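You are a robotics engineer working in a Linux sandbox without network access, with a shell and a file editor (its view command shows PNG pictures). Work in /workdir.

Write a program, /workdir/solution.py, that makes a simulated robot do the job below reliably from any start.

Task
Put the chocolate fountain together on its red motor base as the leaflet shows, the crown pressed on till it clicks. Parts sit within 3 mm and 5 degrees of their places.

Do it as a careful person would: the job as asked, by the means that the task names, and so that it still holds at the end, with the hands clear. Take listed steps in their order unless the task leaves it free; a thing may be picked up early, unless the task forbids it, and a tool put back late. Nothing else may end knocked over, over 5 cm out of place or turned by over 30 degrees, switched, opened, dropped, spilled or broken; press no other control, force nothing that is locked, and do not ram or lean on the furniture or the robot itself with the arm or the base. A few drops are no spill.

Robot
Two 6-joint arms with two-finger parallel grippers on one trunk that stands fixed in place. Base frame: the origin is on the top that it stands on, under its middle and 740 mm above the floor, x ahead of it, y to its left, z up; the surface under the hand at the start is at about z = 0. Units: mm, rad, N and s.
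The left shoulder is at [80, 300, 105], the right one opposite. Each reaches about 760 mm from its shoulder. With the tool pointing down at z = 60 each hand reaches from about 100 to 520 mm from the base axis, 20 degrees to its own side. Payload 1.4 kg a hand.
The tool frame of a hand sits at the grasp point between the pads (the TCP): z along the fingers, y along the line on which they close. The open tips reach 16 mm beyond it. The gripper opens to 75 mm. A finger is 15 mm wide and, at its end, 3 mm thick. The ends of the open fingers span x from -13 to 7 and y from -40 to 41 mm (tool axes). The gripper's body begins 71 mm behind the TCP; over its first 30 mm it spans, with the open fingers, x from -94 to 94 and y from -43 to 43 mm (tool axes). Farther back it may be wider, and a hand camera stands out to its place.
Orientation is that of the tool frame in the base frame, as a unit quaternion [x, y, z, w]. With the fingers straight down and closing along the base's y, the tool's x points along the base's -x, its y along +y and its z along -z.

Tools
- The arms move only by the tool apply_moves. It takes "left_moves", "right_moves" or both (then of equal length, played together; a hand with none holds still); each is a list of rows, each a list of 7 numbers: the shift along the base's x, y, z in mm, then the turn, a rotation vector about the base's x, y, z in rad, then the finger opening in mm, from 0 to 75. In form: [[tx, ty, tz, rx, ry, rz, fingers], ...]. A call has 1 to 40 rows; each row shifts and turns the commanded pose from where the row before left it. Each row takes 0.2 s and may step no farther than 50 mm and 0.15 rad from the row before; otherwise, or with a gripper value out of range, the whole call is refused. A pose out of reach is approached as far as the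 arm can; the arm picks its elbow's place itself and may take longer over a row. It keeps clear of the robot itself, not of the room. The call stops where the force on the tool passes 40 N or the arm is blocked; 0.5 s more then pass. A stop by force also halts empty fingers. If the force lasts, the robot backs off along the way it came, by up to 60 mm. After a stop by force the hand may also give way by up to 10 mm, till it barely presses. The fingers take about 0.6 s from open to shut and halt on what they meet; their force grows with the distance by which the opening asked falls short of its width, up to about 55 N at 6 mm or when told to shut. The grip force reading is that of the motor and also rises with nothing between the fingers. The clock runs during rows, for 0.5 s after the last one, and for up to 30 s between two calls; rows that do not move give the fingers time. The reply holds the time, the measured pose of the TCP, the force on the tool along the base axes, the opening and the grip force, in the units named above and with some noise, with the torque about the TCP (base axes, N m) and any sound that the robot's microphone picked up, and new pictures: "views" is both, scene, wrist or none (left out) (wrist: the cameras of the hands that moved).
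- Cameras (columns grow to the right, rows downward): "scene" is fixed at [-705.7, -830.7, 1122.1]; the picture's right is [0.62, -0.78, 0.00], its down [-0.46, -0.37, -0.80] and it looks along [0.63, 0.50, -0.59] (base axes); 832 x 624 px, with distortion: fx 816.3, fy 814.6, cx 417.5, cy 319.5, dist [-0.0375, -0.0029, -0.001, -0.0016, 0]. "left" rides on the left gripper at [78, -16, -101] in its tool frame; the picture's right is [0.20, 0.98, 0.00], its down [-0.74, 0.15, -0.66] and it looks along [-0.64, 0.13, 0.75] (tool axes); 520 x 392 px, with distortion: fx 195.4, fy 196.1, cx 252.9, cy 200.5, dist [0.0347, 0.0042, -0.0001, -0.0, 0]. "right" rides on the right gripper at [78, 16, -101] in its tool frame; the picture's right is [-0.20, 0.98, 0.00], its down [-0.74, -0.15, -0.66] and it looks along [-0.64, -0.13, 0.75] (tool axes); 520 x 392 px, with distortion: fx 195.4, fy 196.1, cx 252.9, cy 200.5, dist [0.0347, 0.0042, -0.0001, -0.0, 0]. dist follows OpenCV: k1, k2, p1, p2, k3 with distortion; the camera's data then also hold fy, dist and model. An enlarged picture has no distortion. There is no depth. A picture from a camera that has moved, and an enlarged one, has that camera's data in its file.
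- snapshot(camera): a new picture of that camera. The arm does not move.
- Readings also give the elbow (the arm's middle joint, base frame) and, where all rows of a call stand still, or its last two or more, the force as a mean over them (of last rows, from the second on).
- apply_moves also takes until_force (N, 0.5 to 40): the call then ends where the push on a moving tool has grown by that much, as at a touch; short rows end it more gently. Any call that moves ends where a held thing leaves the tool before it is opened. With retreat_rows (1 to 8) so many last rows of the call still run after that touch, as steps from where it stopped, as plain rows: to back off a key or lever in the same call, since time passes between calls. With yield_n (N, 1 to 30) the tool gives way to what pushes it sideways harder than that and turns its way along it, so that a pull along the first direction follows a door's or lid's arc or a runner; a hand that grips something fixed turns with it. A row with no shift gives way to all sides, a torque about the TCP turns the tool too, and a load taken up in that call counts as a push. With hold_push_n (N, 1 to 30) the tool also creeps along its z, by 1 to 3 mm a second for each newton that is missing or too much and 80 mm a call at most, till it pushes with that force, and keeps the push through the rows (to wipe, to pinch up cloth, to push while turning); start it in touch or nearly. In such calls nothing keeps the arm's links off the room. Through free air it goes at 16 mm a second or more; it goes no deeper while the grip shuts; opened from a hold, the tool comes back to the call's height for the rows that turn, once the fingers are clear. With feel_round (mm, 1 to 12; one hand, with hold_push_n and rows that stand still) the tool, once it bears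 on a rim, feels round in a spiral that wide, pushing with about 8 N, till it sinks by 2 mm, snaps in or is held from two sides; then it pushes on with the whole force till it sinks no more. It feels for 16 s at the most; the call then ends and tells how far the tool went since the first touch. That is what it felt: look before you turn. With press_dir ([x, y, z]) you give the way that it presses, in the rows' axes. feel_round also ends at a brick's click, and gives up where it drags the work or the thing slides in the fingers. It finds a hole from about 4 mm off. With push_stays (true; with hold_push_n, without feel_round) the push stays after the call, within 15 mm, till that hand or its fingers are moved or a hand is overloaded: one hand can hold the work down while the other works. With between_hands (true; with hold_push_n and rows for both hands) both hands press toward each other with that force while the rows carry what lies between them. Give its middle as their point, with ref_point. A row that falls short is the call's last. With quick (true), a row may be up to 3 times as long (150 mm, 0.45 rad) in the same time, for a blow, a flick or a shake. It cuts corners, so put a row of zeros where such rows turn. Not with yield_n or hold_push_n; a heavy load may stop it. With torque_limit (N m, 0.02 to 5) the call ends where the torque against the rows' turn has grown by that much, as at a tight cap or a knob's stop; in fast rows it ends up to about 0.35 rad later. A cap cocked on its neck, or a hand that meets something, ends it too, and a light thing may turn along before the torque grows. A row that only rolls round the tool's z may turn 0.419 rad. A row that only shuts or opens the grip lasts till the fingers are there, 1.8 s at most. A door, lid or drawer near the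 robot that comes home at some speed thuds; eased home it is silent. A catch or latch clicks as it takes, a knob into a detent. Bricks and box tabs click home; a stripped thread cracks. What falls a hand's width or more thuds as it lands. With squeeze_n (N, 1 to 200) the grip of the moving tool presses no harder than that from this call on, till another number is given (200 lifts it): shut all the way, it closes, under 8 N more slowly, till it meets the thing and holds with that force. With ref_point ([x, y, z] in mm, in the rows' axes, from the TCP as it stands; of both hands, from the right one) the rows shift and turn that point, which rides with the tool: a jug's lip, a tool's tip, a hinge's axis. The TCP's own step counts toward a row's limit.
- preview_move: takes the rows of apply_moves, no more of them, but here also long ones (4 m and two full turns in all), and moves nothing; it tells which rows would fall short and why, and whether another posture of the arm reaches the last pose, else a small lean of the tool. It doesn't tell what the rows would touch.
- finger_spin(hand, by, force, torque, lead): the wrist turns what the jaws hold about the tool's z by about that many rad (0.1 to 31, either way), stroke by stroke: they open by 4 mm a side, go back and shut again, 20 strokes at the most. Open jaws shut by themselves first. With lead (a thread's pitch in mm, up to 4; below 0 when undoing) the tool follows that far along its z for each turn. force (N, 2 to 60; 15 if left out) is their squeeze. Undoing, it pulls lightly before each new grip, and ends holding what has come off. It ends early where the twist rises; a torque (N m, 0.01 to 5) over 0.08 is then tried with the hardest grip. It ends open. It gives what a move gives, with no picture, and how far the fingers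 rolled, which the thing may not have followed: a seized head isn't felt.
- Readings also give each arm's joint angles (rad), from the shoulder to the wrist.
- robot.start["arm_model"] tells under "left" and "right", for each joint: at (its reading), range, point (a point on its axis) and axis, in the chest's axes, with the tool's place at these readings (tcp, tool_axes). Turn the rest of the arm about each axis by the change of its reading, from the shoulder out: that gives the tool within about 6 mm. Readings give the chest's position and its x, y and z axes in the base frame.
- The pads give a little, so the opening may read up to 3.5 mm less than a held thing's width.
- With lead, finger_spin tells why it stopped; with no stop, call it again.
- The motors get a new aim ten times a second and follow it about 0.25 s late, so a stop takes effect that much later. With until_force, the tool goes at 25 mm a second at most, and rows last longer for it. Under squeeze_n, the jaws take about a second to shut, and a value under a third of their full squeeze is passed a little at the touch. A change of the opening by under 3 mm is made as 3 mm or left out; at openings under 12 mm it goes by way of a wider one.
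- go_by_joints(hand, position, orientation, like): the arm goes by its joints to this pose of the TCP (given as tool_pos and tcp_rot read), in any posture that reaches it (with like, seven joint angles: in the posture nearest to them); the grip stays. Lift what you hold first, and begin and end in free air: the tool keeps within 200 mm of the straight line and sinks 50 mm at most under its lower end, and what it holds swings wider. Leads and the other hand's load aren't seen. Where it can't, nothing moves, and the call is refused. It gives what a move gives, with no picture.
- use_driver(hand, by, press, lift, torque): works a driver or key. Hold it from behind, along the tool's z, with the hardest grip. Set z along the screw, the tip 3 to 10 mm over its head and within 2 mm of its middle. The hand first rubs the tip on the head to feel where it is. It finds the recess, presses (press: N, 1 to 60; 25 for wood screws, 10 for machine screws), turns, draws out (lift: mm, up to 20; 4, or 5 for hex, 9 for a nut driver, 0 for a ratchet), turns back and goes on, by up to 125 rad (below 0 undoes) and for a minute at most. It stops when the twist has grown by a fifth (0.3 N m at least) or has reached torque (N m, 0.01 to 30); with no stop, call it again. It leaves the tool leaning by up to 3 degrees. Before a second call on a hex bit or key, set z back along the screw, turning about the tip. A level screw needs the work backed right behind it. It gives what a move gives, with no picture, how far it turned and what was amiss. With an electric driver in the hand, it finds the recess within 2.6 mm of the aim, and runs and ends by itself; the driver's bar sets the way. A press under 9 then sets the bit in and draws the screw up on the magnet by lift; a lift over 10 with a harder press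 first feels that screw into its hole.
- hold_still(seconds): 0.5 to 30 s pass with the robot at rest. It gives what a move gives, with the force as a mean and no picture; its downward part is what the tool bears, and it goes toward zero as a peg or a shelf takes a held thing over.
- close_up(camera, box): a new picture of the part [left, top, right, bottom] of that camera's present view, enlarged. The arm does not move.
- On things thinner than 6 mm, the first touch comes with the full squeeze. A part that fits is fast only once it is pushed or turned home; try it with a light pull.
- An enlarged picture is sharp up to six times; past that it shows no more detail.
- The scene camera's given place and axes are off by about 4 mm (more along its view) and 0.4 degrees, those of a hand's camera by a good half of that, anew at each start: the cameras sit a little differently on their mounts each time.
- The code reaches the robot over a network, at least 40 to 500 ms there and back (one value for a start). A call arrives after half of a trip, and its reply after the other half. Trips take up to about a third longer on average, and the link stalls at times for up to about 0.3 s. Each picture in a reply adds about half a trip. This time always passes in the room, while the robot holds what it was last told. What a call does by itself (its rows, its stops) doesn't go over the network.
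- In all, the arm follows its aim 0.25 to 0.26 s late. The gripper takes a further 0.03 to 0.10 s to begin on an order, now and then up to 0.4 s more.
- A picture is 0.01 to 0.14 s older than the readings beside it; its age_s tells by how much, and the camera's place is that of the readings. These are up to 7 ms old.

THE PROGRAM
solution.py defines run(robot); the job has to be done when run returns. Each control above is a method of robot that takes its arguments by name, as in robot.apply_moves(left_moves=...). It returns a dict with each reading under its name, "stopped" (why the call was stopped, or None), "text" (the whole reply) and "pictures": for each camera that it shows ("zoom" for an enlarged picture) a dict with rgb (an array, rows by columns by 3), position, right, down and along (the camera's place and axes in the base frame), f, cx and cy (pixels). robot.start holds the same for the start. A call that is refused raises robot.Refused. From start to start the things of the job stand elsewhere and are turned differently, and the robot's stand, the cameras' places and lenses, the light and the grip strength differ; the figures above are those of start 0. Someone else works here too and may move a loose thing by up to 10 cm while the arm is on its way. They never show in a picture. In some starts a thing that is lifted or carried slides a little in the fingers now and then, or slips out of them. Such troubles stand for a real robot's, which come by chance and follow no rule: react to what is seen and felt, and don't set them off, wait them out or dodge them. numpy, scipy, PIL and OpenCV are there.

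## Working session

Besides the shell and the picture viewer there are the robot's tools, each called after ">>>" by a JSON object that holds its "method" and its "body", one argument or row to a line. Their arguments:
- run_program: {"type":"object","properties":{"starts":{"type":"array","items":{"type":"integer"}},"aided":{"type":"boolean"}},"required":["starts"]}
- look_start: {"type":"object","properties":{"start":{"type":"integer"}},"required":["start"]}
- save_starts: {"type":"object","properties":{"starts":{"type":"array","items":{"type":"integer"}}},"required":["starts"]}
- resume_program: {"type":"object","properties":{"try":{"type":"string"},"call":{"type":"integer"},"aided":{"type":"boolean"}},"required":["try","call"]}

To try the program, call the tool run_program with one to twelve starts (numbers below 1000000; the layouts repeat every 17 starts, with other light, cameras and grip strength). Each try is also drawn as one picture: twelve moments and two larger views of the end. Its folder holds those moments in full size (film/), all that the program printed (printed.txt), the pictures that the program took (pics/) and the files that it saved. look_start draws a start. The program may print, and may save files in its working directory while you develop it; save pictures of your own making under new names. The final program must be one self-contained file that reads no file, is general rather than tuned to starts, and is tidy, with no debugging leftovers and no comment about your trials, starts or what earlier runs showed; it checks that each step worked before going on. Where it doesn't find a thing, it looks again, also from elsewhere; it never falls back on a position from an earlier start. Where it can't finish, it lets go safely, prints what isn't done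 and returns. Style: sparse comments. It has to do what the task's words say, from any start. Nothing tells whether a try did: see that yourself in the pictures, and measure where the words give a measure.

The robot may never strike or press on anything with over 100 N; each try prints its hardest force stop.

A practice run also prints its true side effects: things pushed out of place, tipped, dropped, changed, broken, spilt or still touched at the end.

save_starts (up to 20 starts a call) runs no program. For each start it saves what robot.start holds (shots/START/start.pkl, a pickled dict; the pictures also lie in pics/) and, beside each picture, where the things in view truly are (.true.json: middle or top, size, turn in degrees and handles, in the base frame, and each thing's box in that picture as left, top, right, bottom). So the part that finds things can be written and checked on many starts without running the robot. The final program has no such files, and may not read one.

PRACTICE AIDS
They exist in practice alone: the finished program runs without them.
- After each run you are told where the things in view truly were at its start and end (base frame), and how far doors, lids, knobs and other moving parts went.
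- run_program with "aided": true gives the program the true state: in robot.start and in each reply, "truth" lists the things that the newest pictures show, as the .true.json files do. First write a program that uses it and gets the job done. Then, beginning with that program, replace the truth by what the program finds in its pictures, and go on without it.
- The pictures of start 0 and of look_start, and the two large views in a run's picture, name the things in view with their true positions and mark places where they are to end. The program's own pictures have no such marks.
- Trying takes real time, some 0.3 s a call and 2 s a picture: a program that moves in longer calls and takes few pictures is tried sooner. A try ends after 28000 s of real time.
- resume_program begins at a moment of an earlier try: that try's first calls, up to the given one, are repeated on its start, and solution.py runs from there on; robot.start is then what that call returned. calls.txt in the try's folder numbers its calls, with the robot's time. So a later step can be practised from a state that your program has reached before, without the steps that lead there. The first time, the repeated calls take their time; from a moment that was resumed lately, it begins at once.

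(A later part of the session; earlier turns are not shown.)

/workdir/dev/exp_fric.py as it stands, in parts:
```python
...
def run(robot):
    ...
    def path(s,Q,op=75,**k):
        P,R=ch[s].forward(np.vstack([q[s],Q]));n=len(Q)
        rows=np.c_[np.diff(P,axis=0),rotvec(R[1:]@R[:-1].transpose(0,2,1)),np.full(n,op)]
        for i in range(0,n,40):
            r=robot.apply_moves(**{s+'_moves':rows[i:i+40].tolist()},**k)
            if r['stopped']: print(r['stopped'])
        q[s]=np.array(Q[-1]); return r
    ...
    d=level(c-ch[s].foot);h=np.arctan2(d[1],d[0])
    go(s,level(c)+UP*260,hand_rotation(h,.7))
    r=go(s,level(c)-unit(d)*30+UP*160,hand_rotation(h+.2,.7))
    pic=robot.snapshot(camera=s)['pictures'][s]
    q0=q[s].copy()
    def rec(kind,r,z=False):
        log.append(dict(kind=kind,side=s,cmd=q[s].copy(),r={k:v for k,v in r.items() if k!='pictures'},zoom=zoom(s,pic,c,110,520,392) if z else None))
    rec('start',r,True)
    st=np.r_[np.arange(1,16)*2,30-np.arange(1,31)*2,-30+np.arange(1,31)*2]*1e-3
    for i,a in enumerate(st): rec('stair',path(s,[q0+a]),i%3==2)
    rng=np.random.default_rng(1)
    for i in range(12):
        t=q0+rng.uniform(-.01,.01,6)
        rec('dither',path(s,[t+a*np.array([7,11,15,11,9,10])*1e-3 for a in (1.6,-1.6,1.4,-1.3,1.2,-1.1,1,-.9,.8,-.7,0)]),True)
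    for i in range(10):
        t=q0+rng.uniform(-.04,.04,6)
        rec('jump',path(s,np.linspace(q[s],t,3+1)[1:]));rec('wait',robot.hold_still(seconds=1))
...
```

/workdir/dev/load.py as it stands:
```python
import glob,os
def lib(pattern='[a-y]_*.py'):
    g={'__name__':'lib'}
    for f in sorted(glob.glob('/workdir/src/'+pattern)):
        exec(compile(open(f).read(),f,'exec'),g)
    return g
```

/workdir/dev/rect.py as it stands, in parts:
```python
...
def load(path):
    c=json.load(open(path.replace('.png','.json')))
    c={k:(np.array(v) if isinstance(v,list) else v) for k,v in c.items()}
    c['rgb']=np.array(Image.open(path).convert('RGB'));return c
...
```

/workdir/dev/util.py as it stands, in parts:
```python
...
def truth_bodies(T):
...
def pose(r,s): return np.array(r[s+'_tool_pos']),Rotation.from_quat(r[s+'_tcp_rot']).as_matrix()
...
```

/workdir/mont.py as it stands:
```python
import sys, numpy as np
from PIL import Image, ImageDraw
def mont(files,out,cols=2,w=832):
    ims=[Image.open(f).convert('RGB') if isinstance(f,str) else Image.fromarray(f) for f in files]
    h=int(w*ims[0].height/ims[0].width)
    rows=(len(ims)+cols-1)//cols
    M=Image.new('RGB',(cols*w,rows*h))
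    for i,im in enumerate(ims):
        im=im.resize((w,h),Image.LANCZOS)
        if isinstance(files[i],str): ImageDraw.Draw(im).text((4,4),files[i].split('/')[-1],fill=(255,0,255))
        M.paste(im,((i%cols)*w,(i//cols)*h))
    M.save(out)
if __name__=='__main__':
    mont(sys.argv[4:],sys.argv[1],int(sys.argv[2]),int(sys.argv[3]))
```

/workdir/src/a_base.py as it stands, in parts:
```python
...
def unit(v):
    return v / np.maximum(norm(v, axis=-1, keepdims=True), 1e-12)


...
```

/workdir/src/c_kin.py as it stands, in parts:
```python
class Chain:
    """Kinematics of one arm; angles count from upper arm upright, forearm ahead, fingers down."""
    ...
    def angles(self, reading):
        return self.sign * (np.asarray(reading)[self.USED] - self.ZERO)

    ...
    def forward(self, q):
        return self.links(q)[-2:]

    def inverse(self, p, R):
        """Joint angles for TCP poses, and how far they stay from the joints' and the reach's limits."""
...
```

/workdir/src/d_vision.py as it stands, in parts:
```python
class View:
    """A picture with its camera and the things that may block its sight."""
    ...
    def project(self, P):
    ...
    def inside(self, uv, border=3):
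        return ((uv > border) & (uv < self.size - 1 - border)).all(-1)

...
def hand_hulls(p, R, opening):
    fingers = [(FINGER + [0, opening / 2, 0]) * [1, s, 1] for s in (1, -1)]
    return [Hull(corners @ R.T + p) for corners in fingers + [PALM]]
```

>>> {"method": "run_program", "body": {
  "starts": [0,7],
  "aided": true
}}

```text
start 0: the program ran to its end; ended at 160 s after 150 calls; force stops 0; side effects: none; picture: runs/009_start0/film.png
truly, at the start (base frame, mm): fountain motor base middle [421.0, 123.0, 51.0], turned 3.0 degrees; fountain basin middle [263.0, 355.0, 19.0], turned 56.0 degrees; fountain tower middle [249.0, 188.0, 77.0], turned 126.0 degrees; large fountain tier middle [222.0, -20.0, 17.0], turned 34.0 degrees; medium fountain tier middle [294.0, -258.0, 17.0], turned 140.0 degrees; small fountain tier middle [371.0, -41.0, 17.0], turned 116.0 degrees; fountain auger middle [477.0, 298.0, 11.0], turned 7.0 degrees; fountain crown middle [577.0, -210.0, 10.0], turned 4.0 degrees; black filter foam middle [425.0, -385.0, 45.0], turned -90.0 degrees; filter grid middle [285.0, -366.0, 50.0], turned -90.0 degrees; filter grid middle [285.0, -411.0, 50.0], turned -90.0 degrees; drip stand middle [285.0, -415.0, 13.0], turned -90.0 degrees; blue filter foam middle [425.0, -475.0, 45.0], turned -90.0 degrees; filter impeller middle [285.0, -459.0, 27.0], turned -90.0 degrees; chocolate fountain leaflet middle [624.0, 145.0, 133.0], turned -91.0 degrees; carbon cartridge middle [425.0, -560.0, 45.0], turned -90.0 degrees
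truly, at the end (base frame, mm): fountain motor base middle [421.0, 123.0, 51.0], turned 3.0 degrees; fountain basin middle [263.0, 355.0, 19.0], turned 56.0 degrees; fountain tower middle [249.0, 188.0, 77.0], turned 126.0 degrees; large fountain tier middle [222.0, -20.0, 17.0], turned 34.0 degrees; medium fountain tier middle [294.0, -258.0, 17.0], turned 140.0 degrees; small fountain tier middle [371.0, -41.0, 17.0], turned 116.0 degrees; fountain auger middle [477.0, 298.0, 11.0], turned 7.0 degrees; fountain crown middle [577.0, -210.0, 10.0], turned 4.0 degrees; black filter foam middle [425.0, -385.0, 45.0], turned -90.0 degrees; filter grid middle [285.0, -366.0, 50.0], turned -90.0 degrees; filter grid middle [285.0, -411.0, 50.0], turned -90.0 degrees; drip stand middle [285.0, -415.0, 13.0], turned -90.0 degrees; blue filter foam middle [425.0, -475.0, 45.0], turned -90.0 degrees; filter impeller middle [285.0, -459.0, 27.0], turned -90.0 degrees; chocolate fountain leaflet middle [624.0, 145.0, 133.0], turned -91.0 degrees; carbon cartridge middle [425.0, -560.0, 45.0], turned -90.0 degrees

start 7: the program ran to its end; ended at 132 s after 150 calls; force stops 0; side effects: none; picture: runs/009_start7/film.png
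truly, at the start (base frame, mm): fountain motor base middle [320.0, -100.0, 51.0], turned -92.0 degrees; fountain basin middle [220.0, 108.0, 19.0], turned 25.0 degrees; fountain tower middle [302.0, -410.0, 77.0], turned -2.0 degrees; large fountain tier middle [377.0, -266.0, 17.0], turned 7.0 degrees; medium fountain tier middle [216.0, -299.0, 17.0], turned -5.0 degrees; small fountain tier middle [561.0, -336.0, 17.0], turned -58.0 degrees; fountain auger middle [455.0, 131.0, 11.0], turned 1.0 degrees; fountain crown middle [467.0, -135.0, 10.0], turned 13.0 degrees; black filter foam middle [425.0, -585.0, 45.0], turned -90.0 degrees; chocolate fountain leaflet middle [618.0, -23.0, 133.0], turned -87.0 degrees; drip stand middle [285.0, -615.0, 13.0], turned -90.0 degrees; blue filter foam middle [425.0, -675.0, 45.0], turned -90.0 degrees
truly, at the end (base frame, mm): fountain motor base middle [320.0, -100.0, 51.0], turned -92.0 degrees; fountain basin middle [220.0, 108.0, 19.0], turned 25.0 degrees; fountain tower middle [302.0, -410.0, 77.0], turned -2.0 degrees; large fountain tier middle [377.0, -266.0, 17.0], turned 7.0 degrees; medium fountain tier middle [216.0, -299.0, 17.0], turned -5.0 degrees; small fountain tier middle [561.0, -336.0, 17.0], turned -58.0 degrees; fountain auger middle [455.0, 131.0, 11.0], turned 1.0 degrees; fountain crown middle [467.0, -135.0, 10.0], turned 13.0 degrees; chocolate fountain leaflet middle [618.0, -23.0, 133.0], turned -87.0 degrees
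```

```bash
cd /workdir/dev; cat > plot.py <<'E'
import numpy as np,cv2
COL=[(220,0,0),(0,150,0),(0,0,230),(200,120,0),(150,0,170),(0,160,160),(0,0,0)]
def plot(series,title='',w=420,h=300,dots=True):
    im=np.full((h,w,3),255,np.uint8)
    X=np.concatenate([np.asarray(s[0],float) for s in series]);Y=np.concatenate([np.asarray(s[1],float) for s in series])
    x0,x1,y0,y1=X.min(),X.max()+1e-9,Y.min(),Y.max()+1e-9
    f=lambda x,y:(int(40+(x-x0)/(x1-x0)*(w-50)),int(h-22-(y-y0)/(y1-y0)*(h-45)))
    for a,b,hor in ((y0,y1,1),(x0,x1,0)):
        st=10**np.floor(np.log10((b-a)/2.5));st*=next(k for k in (1,2,5,10) if (b-a)/st/k<9)
        for v in np.arange(np.ceil(a/st)*st,b,st):
            p,q=(f(x0,v),f(x1,v)) if hor else (f(v,y0),f(v,y1))
            cv2.line(im,p,q,(225,225,225));cv2.putText(im,'%g'%round(v,4),(2,p[1]+4) if hor else (p[0]-8,h-6),0,.38,(0,0,0),1,16)
    for s,c in zip(series,COL*3):
        P=np.array([f(x,y) for x,y in zip(*s)]);cv2.polylines(im,[P],False,c,1,16)
        if dots:
            for p in P: cv2.circle(im,tuple(map(int,p)),2,c,-1)
    cv2.putText(im,title,(45,14),0,.45,(0,0,0),1,16);return im
E
cat > fr1.py <<'E'
from util import *
from plot import plot
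ims=[]
for st in (0,7):
    D=pickle.load(open(f'/workdir/runs/009_start{st}/log.pkl','rb'));L=D['log'];s=L[0]['side'];ch=Chain(D['start']['arm_model'][s]);B=truth_bodies(D['start']['truth'])
    print(L[0]['r']['text'][:600]);print({k:v for k,v in L[0]['zoom'].items() if k!='rgb'});print(L[0]['r'][s+'_tool_pos'],L[0]['r'][s+'_joint angles'])
    q0=L[0]['cmd']
    for e in L: e['q']=ch.angles(e['r'][s+'_joint angles'])
    S=[e for e in L if e['kind'] in('start','stair')]
    ims.append(plot([(np.arange(len(S)),[1e3*(e['q'][j]-q0[j]) for e in S]) for j in range(6)]+[(np.arange(len(S)),[1e3*(e['cmd'][0]-q0[0]) for e in S])],'q',800,500))
    p,R=pose(L[0]['r'],s);b=fit(View(L[0]['zoom'],hand_hulls(p,R,75)),[B['base']],[9,9,9,.06,.06,.06],pivot=p).bodies[0]
    T=[]
    for i,e in enumerate(L):
        if e['zoom'] is None: continue
        p,R=pose(e['r'],s);m=fit(View(e['zoom'],hand_hulls(p,R,75)),[b],[2,2,2,.01,.01,.01],pivot=b.at(100));T.append(np.r_[i,m.twist[:3],m.twist[3:5]*100,m.score])
    T=np.array(T);print(T[:,-1].mean())
    ims.append(plot([(T[:,0],T[:,k]) for k in range(1,6)],'base in read frame xyz, tilt(0.01rad)',800,500))
    for k in ('dither','jump','wait'):
        E=np.array([1e3*(e['q']-e['cmd']) for e in L if e['kind']==k]);print(k,E.mean(0),E.std(0))
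    print(np.array([1e3*(e['q']-e['cmd']) for e in L if e['kind'] in('jump','wait')]).reshape(-1,12).round())
mont(ims,'/workdir/pics/a.png',2,800)
E
python fr1.py
```

```text
clock: 10.5
left_tool_pos: [394.2, 135.4, 157.0]
left_tcp_rot: [0.123, 0.934, -0.046, 0.332]
left_wrist_force: [0.9, -0.3, 0.6]
left_ft_torque: [0.0, 0.04, -0.02]
left_opening: 75.0
left_grip_force: 0.1
left_joint angles: [0.501, -0.056, 0.0, 1.854, 0.675, 1.716, 0.188]
left_elbow: [64.9, 296.9, 368.9]
right_tool_pos: [398.8, -293.6, 120.5]
right_tcp_rot: [0.005, 1.0, 0.006, -0.01]
right_wrist_force: [-0.4, -0.9, 0.2]
right_ft_torque: [-0.02, 0.03, -0.01]
right_opening: 75.0
right_grip_force: 0.1
right_joint angles: [0.01, 0.454, 0.0, 1.286, 1.419, 1.559, 0.021]
right_elbow: [196.2, -298.9, 34
{'position': array([271.8, 151.4, 186.5]), 'right': array([ 0.1 ,  0.99, -0.13]), 'down': array([0.2 , 0.11, 0.97]), 'along': array([ 0.98, -0.13, -0.18]), 'f': 467.7, 'cx': 248.1, 'cy': 460.1, 'age_s': 0.139}
[394.2, 135.4, 157.0] [0.501, -0.056, 0.0, 1.854, 0.675, 1.716, 0.188]
0.7592106652024452
dither [ 1.87 -0.13  3.18 -4.16 -2.93 -3.41] [3.18 2.57 4.18 4.11 2.65 2.4 ]
jump [ 2.62  1.78  7.08 -4.83 -0.98 -1.16] [ 2.73 10.29  8.77  8.2   9.27  5.94]
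wait [ 2.52  1.68  6.88 -4.83 -1.18 -0.96] [ 2.72 10.54  8.23  8.07  8.84  6.22]
[[  2.   4.   5.   4.  -9.  -9.   2.   5.   5.   2.  -7.  -9.]
 [  3.  -9.  -0. -12. -11.   4.   2. -11.   2. -12. -11.   4.]
 [  2.  12.  -5.  -5.  10.  -2.   2.  12.  -5.  -5.  10.  -2.]
 [  4.   5.  18.   4.  12.  -3.   4.   5.  18.   4.  12.  -3.]
 [  5. -10.  14. -19. -12.  -4.   5. -10.  14. -19. -12.  -4.]
 [ -1.  -6.  -3.   3.  -3.   8.  -1.  -6.  -3.   3.  -3.   8.]
 [ -3.  11.  22.   4.   8.  -7.  -3.  11.  20.   4.   6.  -7.]
 [  4.  11.  10. -16. -12.   7.   4.  11.  10. -16. -12.   9.]
 [  4. -15.  -1.  -9.   4.   4.   4. -15.  -1.  -9.   2.   4.]
 [  7.  14.  11.  -3.   4.  -8.   7.  14.   9.  -1.   4.  -8.]]
clock: 10.3
left_tool_pos: [398.5, 294.3, 117.6]
left_tcp_rot: [-0.002, 1.0, -0.004, -0.003]
left_wrist_force: [0.1, -0.3, 0.0]
left_ft_torque: [0.01, 0.03, -0.02]
left_opening: 74.9
left_grip_force: 0.1
left_joint angles: [0.01, 0.44, 0.0, 1.318, 1.391, 1.562, 0.014]
left_elbow: [192.1, 299.0, 343.8]
right_tool_pos: [296.8, -118.9, 158.8]
right_tcp_rot: [-0.385, 0.859, 0.14, 0.308]
right_wrist_force: [0.4, 1.3, 1.9]
right_ft_torque: [-0.05, 0.04, 0.0]
right_opening: 74.9
right_grip_force: 0.1
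right_joint angles: [0.59, -0.346, 0.0, 2.08, 0.735, 1.408, -0.195]
right_elbow: [2.0, -339.0, 353.0]
{'position': array([ 201.9, -201.6,  187.9]), 'right': array([-0.63,  0.77,  0.13]), 'down': array([0.22, 0.01, 0.98]), 'along': array([ 0.75,  0.64, -0.17]), 'f': 467.9, 'cx': 296.7, 'cy': 460.3, 'age_s': 0.021}
[296.8, -118.9, 158.8] [0.59, -0.346, 0.0, 2.08, 0.735, 1.408, -0.195]
0.8493710296398145
dither [-3.71 -0.4   2.53 -1.03  2.8  -0.31] [3.23 3.18 3.61 3.91 2.15 3.16]
jump [-3.65  0.17  3.7   2.72  4.98  0.56] [4.64 7.36 7.76 8.56 8.97 6.29]
wait [-3.65 -0.53  3.7   2.12  5.08  0.66] [4.53 7.05 7.76 7.92 8.66 6.21]
[[-10.   7.   4.  16.  -3.  -6.  -9.   7.   4.  16.  -3.  -6.]
 [ -3.  -6.  -3.   1.  -4.  11.  -4.  -6.  -3.   1.  -2.  11.]
 [ -5.   9.  -4.   1.  14.  -2.  -5.   5.  -4.   1.  14.  -2.]
 [  2.  -2.  11.  11.  11.  -8.   2.  -2.  11.  11.  11.  -8.]
 [  2.  -5.   9. -10.  -6.  -5.   2.  -5.   9. -10.  -6.  -4.]
 [ -8.  -7.  -2.   7.   5.   3.  -8.  -9.  -2.   7.   5.   3.]
 [-10.   8.  10.  14.  18.  -3. -10.   7.  10.   8.  18.  -3.]
 [  2.   9.   0.  -9.  -7.   8.   2.   9.   0.  -9.  -7.   8.]
 [ -1. -12.  -7.  -2.   6.   8.  -1. -12.  -7.  -2.   6.   8.]
 [ -7.   1.  19.  -2.  17.  -1.  -7.   1.  19.  -2.  16.  -1.]]
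```

View /workdir/pics/a.png

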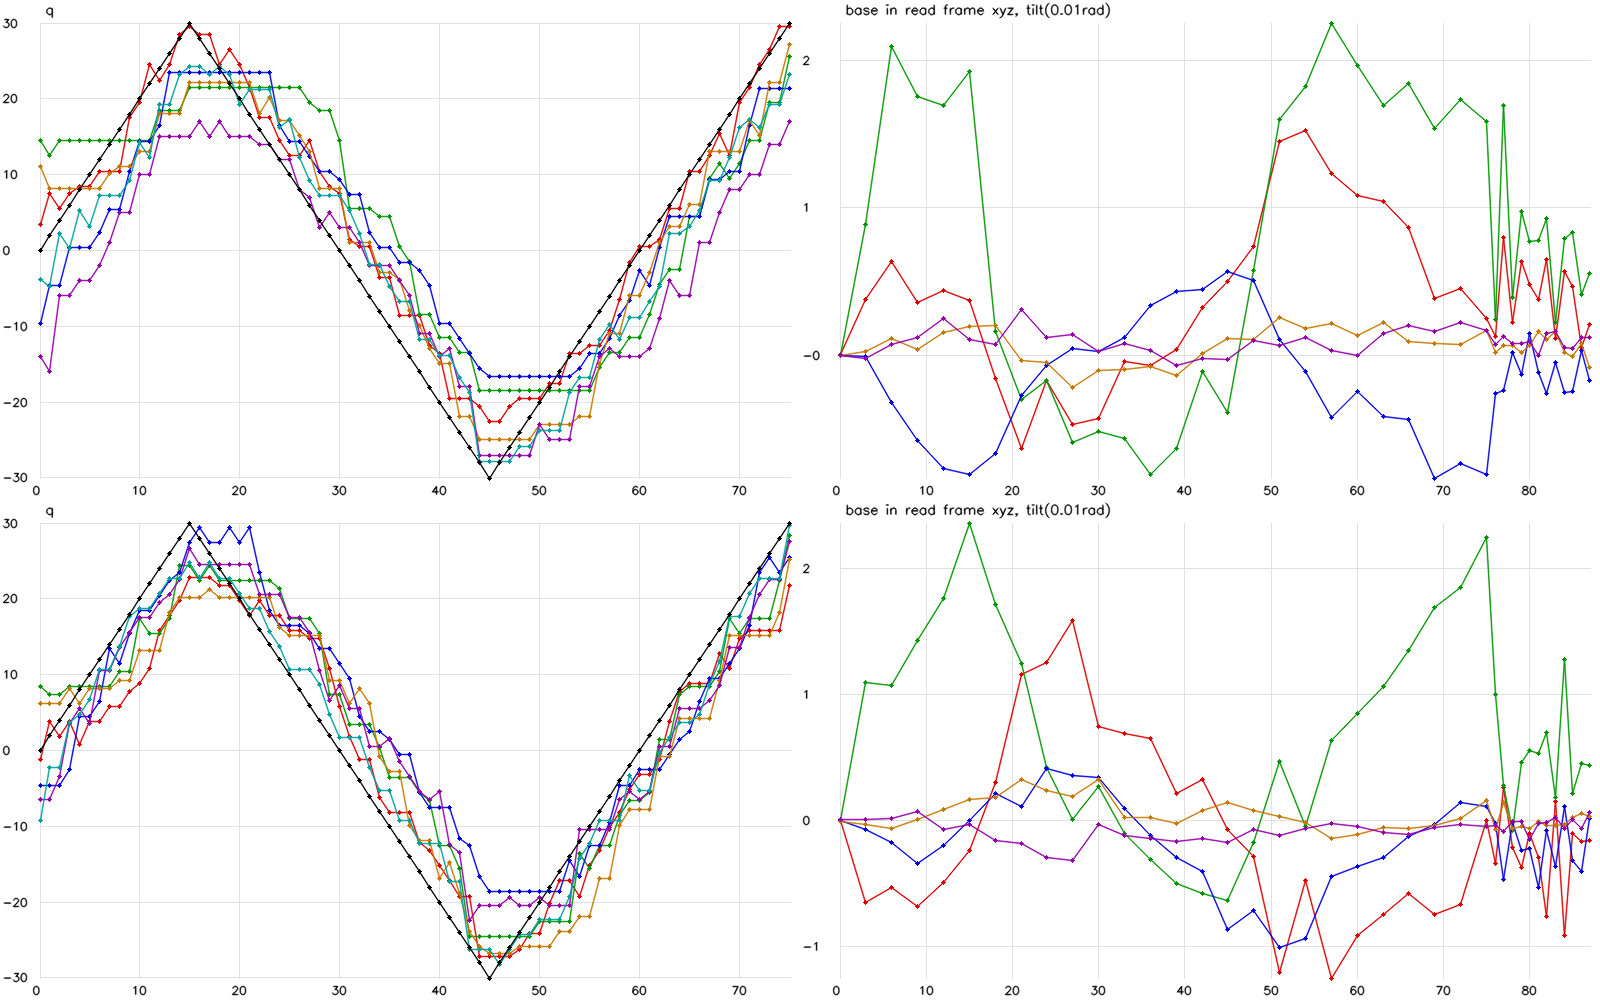

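```bash
cd /workdir/dev; cat > fr2.py <<'E'
from util import *
from plot import plot
ims=[]
for st in (0,7):
    D=pickle.load(open(f'/workdir/runs/009_start{st}/log.pkl','rb'));L=D['log'];s=L[0]['side'];ch=Chain(D['start']['arm_model'][s]);B=truth_bodies(D['start']['truth'])
    print(L[0]['zoom']['right'].tolist(),L[0]['r'][s+'_tcp_rot'])
    q0=L[0]['cmd']
    for e in L: e['q']=ch.inverse(*pose(e['r'],s))[0];e['qj']=ch.angles(e['r'][s+'_joint angles'])
    d=np.array([1e3*(e['q']-e['qj']) for e in L]);print(d.mean(0),d.std(0))
    S=[e for e in L if e['kind'] in('start','stair')]
    ims.append(plot([(np.arange(len(S)),[1e3*(e['q'][j]-q0[j]) for e in S]) for j in range(6)]+[(np.arange(len(S)),[1e3*(e['cmd'][0]-q0[0]) for e in S])],'q',800,500))
    ims.append(plot([(np.arange(len(S)),[(pose(e['r'],s)[0]-ch.forward(e['cmd'])[0])[j] for e in S]) for j in range(3)],'p-cmd',800,500))
    J=[e for e in L if e['kind'] in('jump','wait')]
    print(np.array([np.r_[pose(b['r'],s)[0]-pose(a['r'],s)[0],1e3*(b['q']-a['q']),1e3*(b['qj']-a['qj'])] for a,b in zip(J[::2],J[1::2])]).round(1))
mont(ims,'/workdir/pics/a.png',2,800)
E
python fr2.py
```

```text
[0.1029, 0.9859, -0.1319] [0.123, 0.934, -0.046, 0.332]
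[ 0.05 -0.08 -0.09 -0.14  0.09 -0.13] [0.87 1.01 1.39 1.43 1.29 1.06]
[[ 0.5  0.2  0.1 -0.2  0.5 -0.2 -1.5  3.2  1.   0.   1.   0.  -2.   2.   0. ]
 [-0.1 -0.7  0.1 -1.6 -1.6  2.4 -3.7 -0.2  1.1 -1.  -2.   2.   0.   0.   0. ]
 [ 0.   0.1  0.   1.4 -0.8  0.9 -0.8 -2.7 -0.4  0.   0.   0.   0.   0.   0. ]
 [ 0.   0.1  0.   0.3 -0.2  0.2 -0.  -0.2 -0.2  0.   0.   0.   0.   0.   0. ]
 [-0.1 -0.1  0.  -0.5 -0.1  0.1  0.1  0.3  0.4  0.   0.   0.   0.   0.   0. ]
 [ 0.1  0.1  0.   0.4  0.2 -0.1 -0.1 -0.3 -0.4  0.   0.   0.   0.   0.   0. ]
 [ 0.2 -0.1  0.4  0.   0.9 -2.4  1.5 -0.  -0.   0.   0.  -2.   0.  -2.   0. ]
 [ 0.   0.   0.   1.1 -0.6  0.8 -0.9 -2.5 -0.2  0.   0.   0.   0.   0.   2. ]
 [ 0.  -0.1  0.   0.8 -0.4  0.6 -0.8 -2.3 -0.   0.   0.   0.   0.  -2.   0. ]
 [ 0.1  0.   0.4  0.8 -2.2  1.9 -3.  -1.7 -0.7  0.   0.  -2.   2.   0.   0. ]]
[-0.6283, 0.767, 0.1303] [-0.385, 0.859, 0.14, 0.308]
[ 0.21  0.33 -0.18  0.19 -0.04  0.03] [0.91 0.98 1.17 1.21 1.19 0.98]
[[-0.1  0.1  0.1  2.1  0.1 -0.7  0.7 -3.2 -0.9  1.   0.   0.   0.   0.   0. ]
 [ 0.1 -0.3  0.  -1.3 -0.6  0.5 -0.2  0.2 -0.8 -1.   0.   0.   0.   2.   0. ]
 [-0.2 -0.1  0.5 -1.3 -0.9 -1.1  1.8  2.7  0.3  0.  -4.   0.   0.   0.   0. ]
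 [ 0.   0.   0.   0.   0.   0.   0.   0.   0.   0.   0.   0.   0.   0.   0. ]
 [ 0.   0.   0.   0.   0.   0.   0.   0.   0.   0.   0.   0.   0.   0.   1. ]
 [-0.1  0.1  0.   0.6 -0.1  0.1 -0.1 -0.4 -0.5  0.  -2.   0.   0.   0.   0. ]
 [ 0.7  0.6  1.   1.1 -1.4 -0.  -4.8 -1.6 -0.2  0.  -1.   0.  -6.   0.   0. ]
 [ 0.   0.   0.   1.8 -1.4  1.5 -1.7 -3.4 -0.6  0.   0.   0.   0.   0.   0. ]
 [-0.1  0.  -0.1  0.2 -0.4  0.6 -0.3 -0.2 -0.2  0.   0.   0.   0.   0.   0. ]
 [ 0.1  0.   0.   1.3  0.5 -0.6  0.3 -2.7 -0.2  0.   0.   0.   0.  -1.   0. ]]
```

View /workdir/pics/a.png

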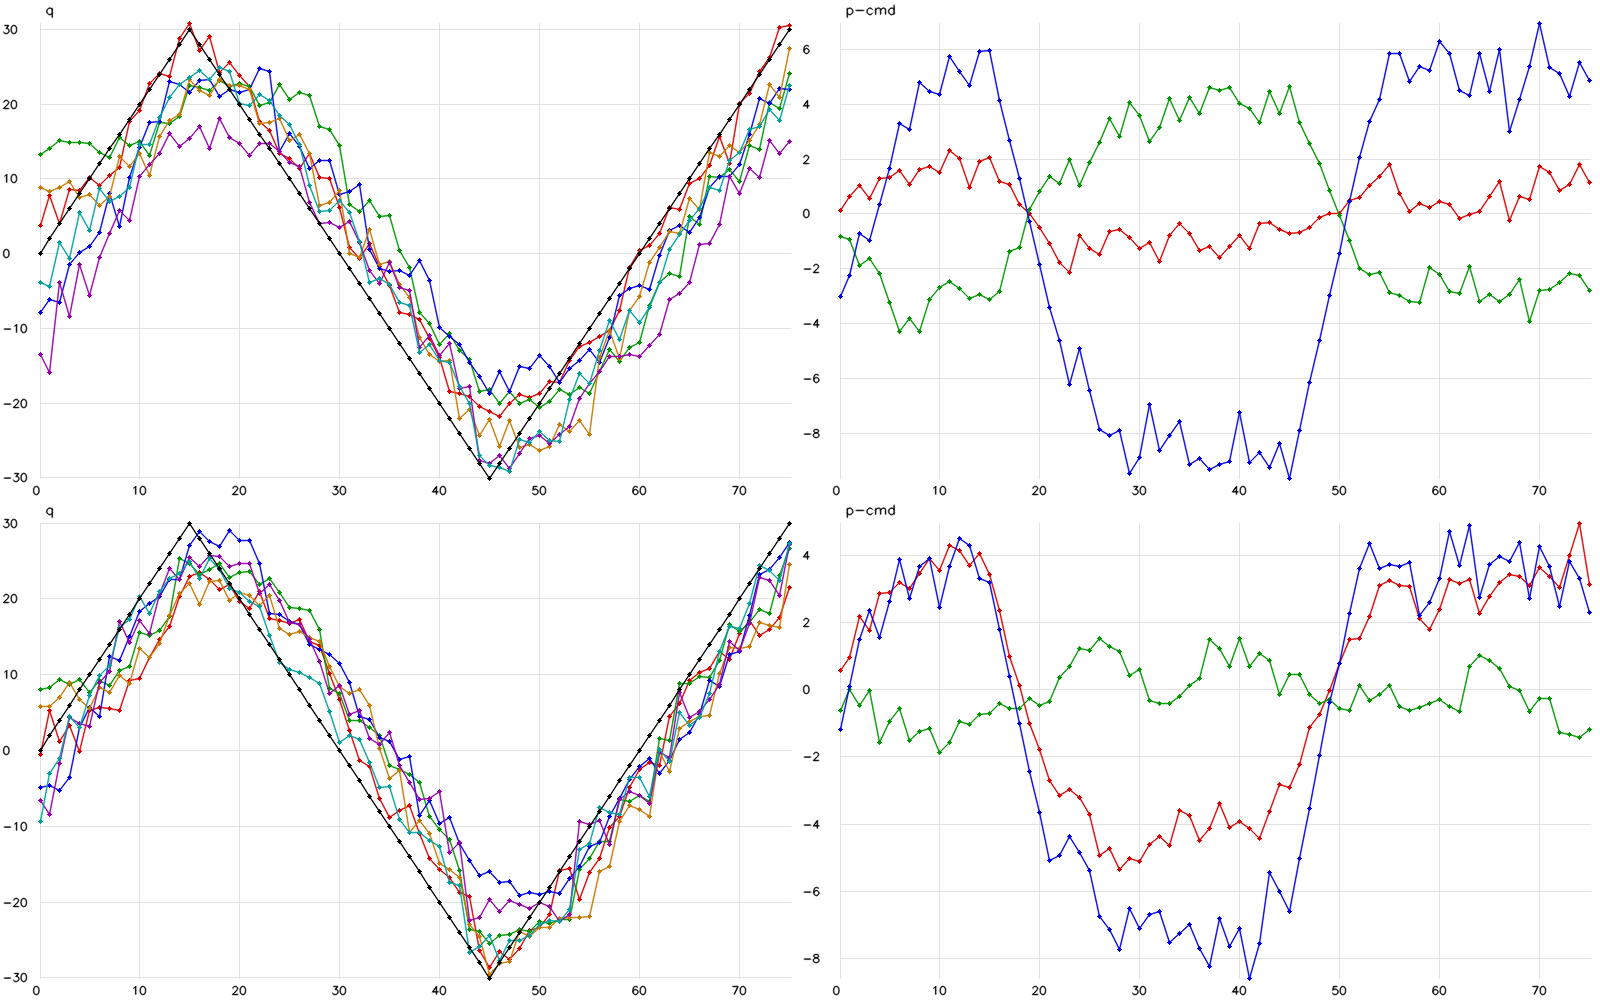

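```bash
cd /workdir; python - <<'E'
s=open('dev/exp_fric.py').read()
a=s.index("    st=np.r_[")
s=s[:a]+'''    for i in range(12): rec('zero',path(s,[q0]))
    for j in (0,1,3):
        st=np.r_[np.arange(1,21)*1.5,30-np.arange(1,31)*1.5]*1e-3
        for a in st: rec('one%d'%j,path(s,[q0+a*np.eye(6)[j]]))
        path(s,[q0])
    for i in range(12): rec('hold',robot.hold_still(seconds=.5))
    p,R=ch[s].forward(q0)
    print(robot.preview_move(**{s+'_moves':[[0,0,0,0,0,0,75]]})['text'])
    for i in range(3):
        r=robot.go_by_joints(hand=s,position=p.tolist(),orientation=Rotation.from_matrix(R).as_quat().tolist(),like=r[s+'_joint angles']);rec('gbj',r);print(r['clock'],r['stopped'],np.array(r[s+'_tool_pos'])-p)
    for i in range(30):
        p=p+[0,0,2.];rec('up',path(s,[ch[s].inverse(p,R)[0]]))
    for i in range(30):
        p=p-[0,0,2.];rec('up',path(s,[ch[s].inverse(p,R)[0]]))
    pickle.dump(dict(start=S,log=log),open('log.pkl','wb'))
'''
open('solution.py','w').write(s)
E
```

```text
(no output)
```

>>> {"method": "run_program", "body": {
  "starts": [0],
  "aided": true
}}

```text
start 0: the program ran to its end; ended at 239 s after 247 calls; force stops 0; side effects: none; picture: runs/010_start0/film.png
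truly, at the start (base frame, mm): fountain motor base middle [421.0, 123.0, 51.0], turned 3.0 degrees; fountain basin middle [263.0, 355.0, 19.0], turned 56.0 degrees; fountain tower middle [249.0, 188.0, 77.0], turned 126.0 degrees; large fountain tier middle [222.0, -20.0, 17.0], turned 34.0 degrees; medium fountain tier middle [294.0, -258.0, 17.0], turned 140.0 degrees; small fountain tier middle [371.0, -41.0, 17.0], turned 116.0 degrees; fountain auger middle [477.0, 298.0, 11.0], turned 7.0 degrees; fountain crown middle [577.0, -210.0, 10.0], turned 4.0 degrees; black filter foam middle [425.0, -385.0, 45.0], turned -90.0 degrees; filter grid middle [285.0, -366.0, 50.0], turned -90.0 degrees; filter grid middle [285.0, -411.0, 50.0], turned -90.0 degrees; drip stand middle [285.0, -415.0, 13.0], turned -90.0 degrees; blue filter foam middle [425.0, -475.0, 45.0], turned -90.0 degrees; filter impeller middle [285.0, -459.0, 27.0], turned -90.0 degrees; chocolate fountain leaflet middle [624.0, 145.0, 133.0], turned -91.0 degrees; carbon cartridge middle [425.0, -560.0, 45.0], turned -90.0 degrees
truly, at the end (base frame, mm): fountain motor base middle [421.0, 123.0, 51.0], turned 3.0 degrees; fountain basin middle [263.0, 355.0, 19.0], turned 56.0 degrees; fountain tower middle [249.0, 188.0, 77.0], turned 126.0 degrees; large fountain tier middle [222.0, -20.0, 17.0], turned 34.0 degrees; medium fountain tier middle [294.0, -258.0, 17.0], turned 140.0 degrees; small fountain tier middle [371.0, -41.0, 17.0], turned 116.0 degrees; fountain auger middle [477.0, 298.0, 11.0], turned 7.0 degrees; fountain crown middle [577.0, -210.0, 10.0], turned 4.0 degrees; black filter foam middle [425.0, -385.0, 45.0], turned -90.0 degrees; filter grid middle [285.0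, -366.0, 50.0], turned -90.0 degrees; filter grid middle [285.0, -411.0, 50.0], turned -90.0 degrees; drip stand middle [285.0, -415.0, 13.0], turned -90.0 degrees; blue filter foam middle [425.0, -475.0, 45.0], turned -90.0 degrees; filter impeller middle [285.0, -459.0, 27.0], turned -90.0 degrees; chocolate fountain leaflet middle [624.0, 145.0, 133.0], turned -91.0 degrees; carbon cartridge middle [425.0, -560.0, 45.0], turned -90.0 degrees
every row is in reach
181.0 None [ 0.636  0.193 -1.6  ]
181.9 None [ 0.536 -0.007 -1.6  ]
182.8 None [ 0.536 -0.007 -1.6  ]
```

```bash
cd /workdir/dev; cat > fr3.py <<'E'
from util import *
from plot import plot
ims=[]
D=pickle.load(open(f'/workdir/runs/010_start0/log.pkl','rb'));L=D['log'];s=L[0]['side'];ch=Chain(D['start']['arm_model'][s])
q0=L[0]['cmd']
for e in L: e['q']=ch.angles(e['r'][s+'_joint angles']);e['p']=pose(e['r'],s)[0]
for k in ('zero','one0','one1','one3','hold','up'):
    S=[e for e in L if e['kind']==k];n=np.arange(len(S))
    ims.append(plot([(n,[1e3*(e['q'][j]-e['cmd'][j]*(k=='up')-q0[j]*(k!='up')) for e in S]) for j in range(6)],k,500,330))
    ims.append(plot([(n,[(e['p']-(ch.forward(e['cmd'])[0] if k=='up' else S[0]['p']))[j] for e in S]) for j in range(3)],k+' p',500,330))
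mont(ims,'/workdir/pics/a.png',4,500)
E
python fr3.py
```

```text
(no output)
```

View /workdir/pics/a.png

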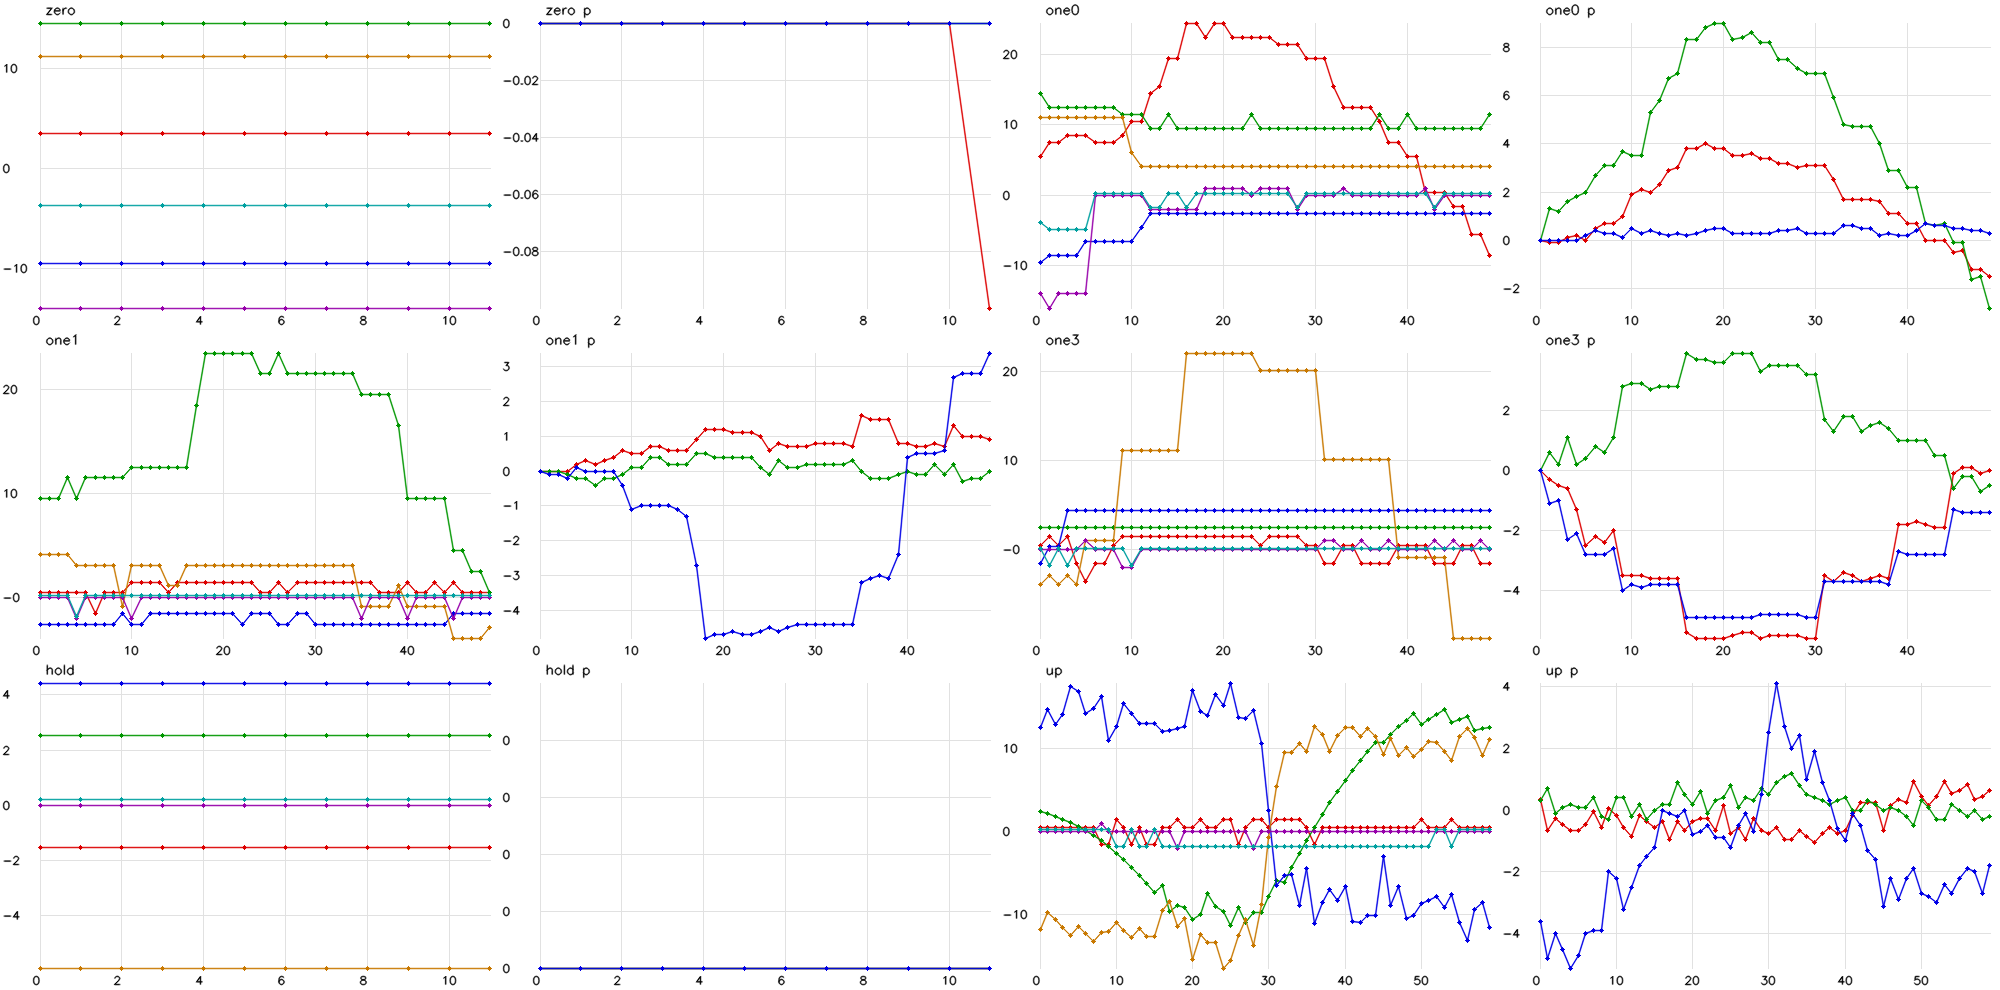

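```bash
cd /workdir; python - <<'E'
s=open('dev/exp_fric.py').read()
a=s.index("    st=np.r_[")
s=s[:a]+'''    p0,R=ch[s].forward(q0);b=np.array([6,10,11,11,8,7])*1e-3
    sg=np.sign(ch[s].inverse(p0-UP*5,R)[0]-q0+1e-9);rng=np.random.default_rng(1)
    rd=unit(d);tg=np.cross(UP,rd);F=np.array([rd,tg,UP])
    for name,back,n in (('1row',.02,1),('3row',.02,3),('1small',.008,1),('2big',.04,2),('6row',.02,6),('pulse',0,0),('direct',0,0)):
        E=[];EQ=[]
        for i in range(14):
            p=p0+rng.uniform(-1.5,1.5,3);t=ch[s].inverse(p,R)[0]
            now=ch[s].angles(r[s+'_joint angles'])
            if name=='direct': Q=[t+b*np.sign(t-now)*(abs(t-now)>.001)]
            elif name=='pulse': Q=[t+(b+.007)*np.sign(t-now)*(abs(t-now)>.001),t]
            else: Q=[t-sg*(back+b)]*2+[t+sg*(b-back*(1-(k+1)/n)) for k in range(n)]
            r=path(s,Q);E.append(F@(np.array(r[s+'_tool_pos'])-p));EQ.append(1e3*(ch[s].angles(r[s+'_joint angles'])-t))
        print(name,np.mean(E,0).round(1),np.std(E,0).round(2),np.mean(EQ,0).round(),np.std(EQ,0).round(1))
'''
open('solution.py','w').write(s)
E
```

```text
(no output)
```

>>> {"method": "run_program", "body": {
  "starts": [0,7],
  "aided": true
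}}

```text
start 0: the program ran to its end; ended at 156 s after 104 calls; force stops 0; side effects: none; picture: runs/011_start0/film.png
truly, at the start (base frame, mm): fountain motor base middle [421.0, 123.0, 51.0], turned 3.0 degrees; fountain basin middle [263.0, 355.0, 19.0], turned 56.0 degrees; fountain tower middle [249.0, 188.0, 77.0], turned 126.0 degrees; large fountain tier middle [222.0, -20.0, 17.0], turned 34.0 degrees; medium fountain tier middle [294.0, -258.0, 17.0], turned 140.0 degrees; small fountain tier middle [371.0, -41.0, 17.0], turned 116.0 degrees; fountain auger middle [477.0, 298.0, 11.0], turned 7.0 degrees; fountain crown middle [577.0, -210.0, 10.0], turned 4.0 degrees; black filter foam middle [425.0, -385.0, 45.0], turned -90.0 degrees; filter grid middle [285.0, -366.0, 50.0], turned -90.0 degrees; filter grid middle [285.0, -411.0, 50.0], turned -90.0 degrees; drip stand middle [285.0, -415.0, 13.0], turned -90.0 degrees; blue filter foam middle [425.0, -475.0, 45.0], turned -90.0 degrees; filter impeller middle [285.0, -459.0, 27.0], turned -90.0 degrees; chocolate fountain leaflet middle [624.0, 145.0, 133.0], turned -91.0 degrees; carbon cartridge middle [425.0, -560.0, 45.0], turned -90.0 degrees
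truly, at the end (base frame, mm): fountain motor base middle [385.0, 210.0, 51.0], turned -10.0 degrees; fountain basin middle [263.0, 355.0, 19.0], turned 56.0 degrees; fountain tower middle [249.0, 188.0, 77.0], turned 126.0 degrees; large fountain tier middle [222.0, -20.0, 17.0], turned 34.0 degrees; medium fountain tier middle [294.0, -258.0, 17.0], turned 140.0 degrees; small fountain tier middle [371.0, -41.0, 17.0], turned 116.0 degrees; fountain auger middle [477.0, 298.0, 11.0], turned 7.0 degrees; fountain crown middle [577.0, -210.0, 10.0], turned 4.0 degrees; black filter foam middle [425.0, -385.0, 45.0], turned -90.0 degrees; filter grid middle [285.0, -366.0, 50.0], turned -90.0 degrees; filter grid middle [285.0, -411.0, 50.0], turned -90.0 degrees; drip stand middle [285.0, -415.0, 13.0], turned -90.0 degrees; blue filter foam middle [425.0, -475.0, 45.0], turned -90.0 degrees; filter impeller middle [285.0, -459.0, 27.0], turned -90.0 degrees; chocolate fountain leaflet middle [624.0, 145.0, 133.0], turned -91.0 degrees; carbon cartridge middle [425.0, -560.0, 45.0], turned -90.0 degrees
1row [ 0.6  0.7 -2.6] [0.63 0.84 1.07] [ 3.  5.  3. -4. -2. -1.] [2.9 2.6 4.1 3.7 3.1 2.5]
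3row [ 0.4  0.1 -1.7] [0.37 0.94 0.71] [ 2.  6. -1.  1. -2.  2.] [2.9 2.2 3.1 2.6 2.8 2.1]
1small [ 1.  -0.1 -0.9] [0.62 0.65 0.8 ] [ 1.  6. -3.  0. -1.  5.] [2.4 2.6 4.5 3.4 3.1 1.3]
2big [ 0.4 -0.5 -1.1] [0.66 0.54 0.53] [ 1.  4. -2.  1. -3.  2.] [2.1 2.9 3.8 3.1 3.4 2.9]
6row [0.3 0.7 0. ] [0.42 0.6  0.81] [ 3.  5. -7.  6. -2. -0.] [1.8 2.3 3.3 2.8 2.8 1.7]
pulse [0.1 0.4 1.4] [1.09 0.7  1.04] [ 1.  1. -6.  6.  1. -0.] [2.5 1.7 3.3 4.  2.9 2.8]
direct [-0.3  0.7  1.1] [0.96 1.11 1.31] [ 1. -0. -4.  5.  1. -1.] [3.6 2.5 4.5 6.2 2.3 2.8]

start 7: the program ran to its end; ended at 140 s after 104 calls; force stops 0; side effects: none; picture: runs/011_start7/film.png
truly, at the start (base frame, mm): fountain motor base middle [320.0, -100.0, 51.0], turned -92.0 degrees; fountain basin middle [220.0, 108.0, 19.0], turned 25.0 degrees; fountain tower middle [302.0, -410.0, 77.0], turned -2.0 degrees; large fountain tier middle [377.0, -266.0, 17.0], turned 7.0 degrees; medium fountain tier middle [216.0, -299.0, 17.0], turned -5.0 degrees; small fountain tier middle [561.0, -336.0, 17.0], turned -58.0 degrees; fountain auger middle [455.0, 131.0, 11.0], turned 1.0 degrees; fountain crown middle [467.0, -135.0, 10.0], turned 13.0 degrees; black filter foam middle [425.0, -585.0, 45.0], turned -90.0 degrees; chocolate fountain leaflet middle [618.0, -23.0, 133.0], turned -87.0 degrees; drip stand middle [285.0, -615.0, 13.0], turned -90.0 degrees; blue filter foam middle [425.0, -675.0, 45.0], turned -90.0 degrees
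truly, at the end (base frame, mm): fountain motor base middle [320.0, -100.0, 51.0], turned -92.0 degrees; fountain basin middle [220.0, 108.0, 19.0], turned 25.0 degrees; fountain tower middle [302.0, -410.0, 77.0], turned -2.0 degrees; large fountain tier middle [377.0, -266.0, 17.0], turned 7.0 degrees; medium fountain tier middle [216.0, -299.0, 17.0], turned -5.0 degrees; small fountain tier middle [561.0, -336.0, 17.0], turned -58.0 degrees; fountain auger middle [455.0, 131.0, 11.0], turned 1.0 degrees; fountain crown middle [467.0, -135.0, 10.0], turned 13.0 degrees; chocolate fountain leaflet middle [618.0, -23.0, 133.0], turned -87.0 degrees
1row [ 0.1 -0.1 -0.6] [0.49 0.66 0.58] [-3.  0.  2. -2.  4.  3.] [3.3 3.3 4.1 3.4 3.4 3.1]
3row [-0.7  0.4 -0.5] [0.54 0.7  0.47] [ 0. -2.  3.  0.  1.  2.] [2.7 2.7 2.5 3.3 2.6 2.5]
1small [-1.1  0.2 -0.4] [0.51 0.65 0.68] [-4. -7.  7. -3.  8.  4.] [2.2 3.1 4.3 4.4 1.5 2.7]
2big [-1.7  0.2 -0.4] [0.57 0.73 0.65] [-1. -8.  8. -1.  5.  4.] [3.7 2.3 3.8 2.9 3.4 3.3]
6row [-0.5  1.2 -2.2] [0.8  0.67 1.1 ] [-1. -3. 11. -9.  9.  5.] [2.3 3.6 4.3 5.6 3.2 1.8]
pulse [ 0.2  0.4 -3. ] [0.75 0.78 1.76] [ -2.   1.  11. -10.   6.   2.] [2.2 3.7 4.7 3.  1.6 2.5]
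direct [ 0.1  0.9 -2.1] [1.07 0.73 1.01] [-0.  2.  7. -6.  6.  2.] [2.  2.4 2.3 4.1 3.6 2. ]
```

```bash
cd /workdir/dev; cat > v3.py <<'E'
from util import *
ims=[]
for st in (0,14,8,16,13,5):
    S=pickle.load(open(f'/workdir/shots/{st}/start.pkl','rb'));v=View(S['pictures']['scene']);im=v.rgb.copy()
    for x,c in ((0,(0,255,0)),(-100,(255,0,255)),(-200,(0,255,255))):
        for z in range(0,800,100):
            u=v.project(np.array([x,0,z*1.]))
            if v.inside(u): cv2.circle(im,tuple(u.astype(int)),2,c,-1)
    ims.append(im)
mont(ims,'/workdir/pics/a.png',3,660)
E
python v3.py
```

```text
(no output)
```

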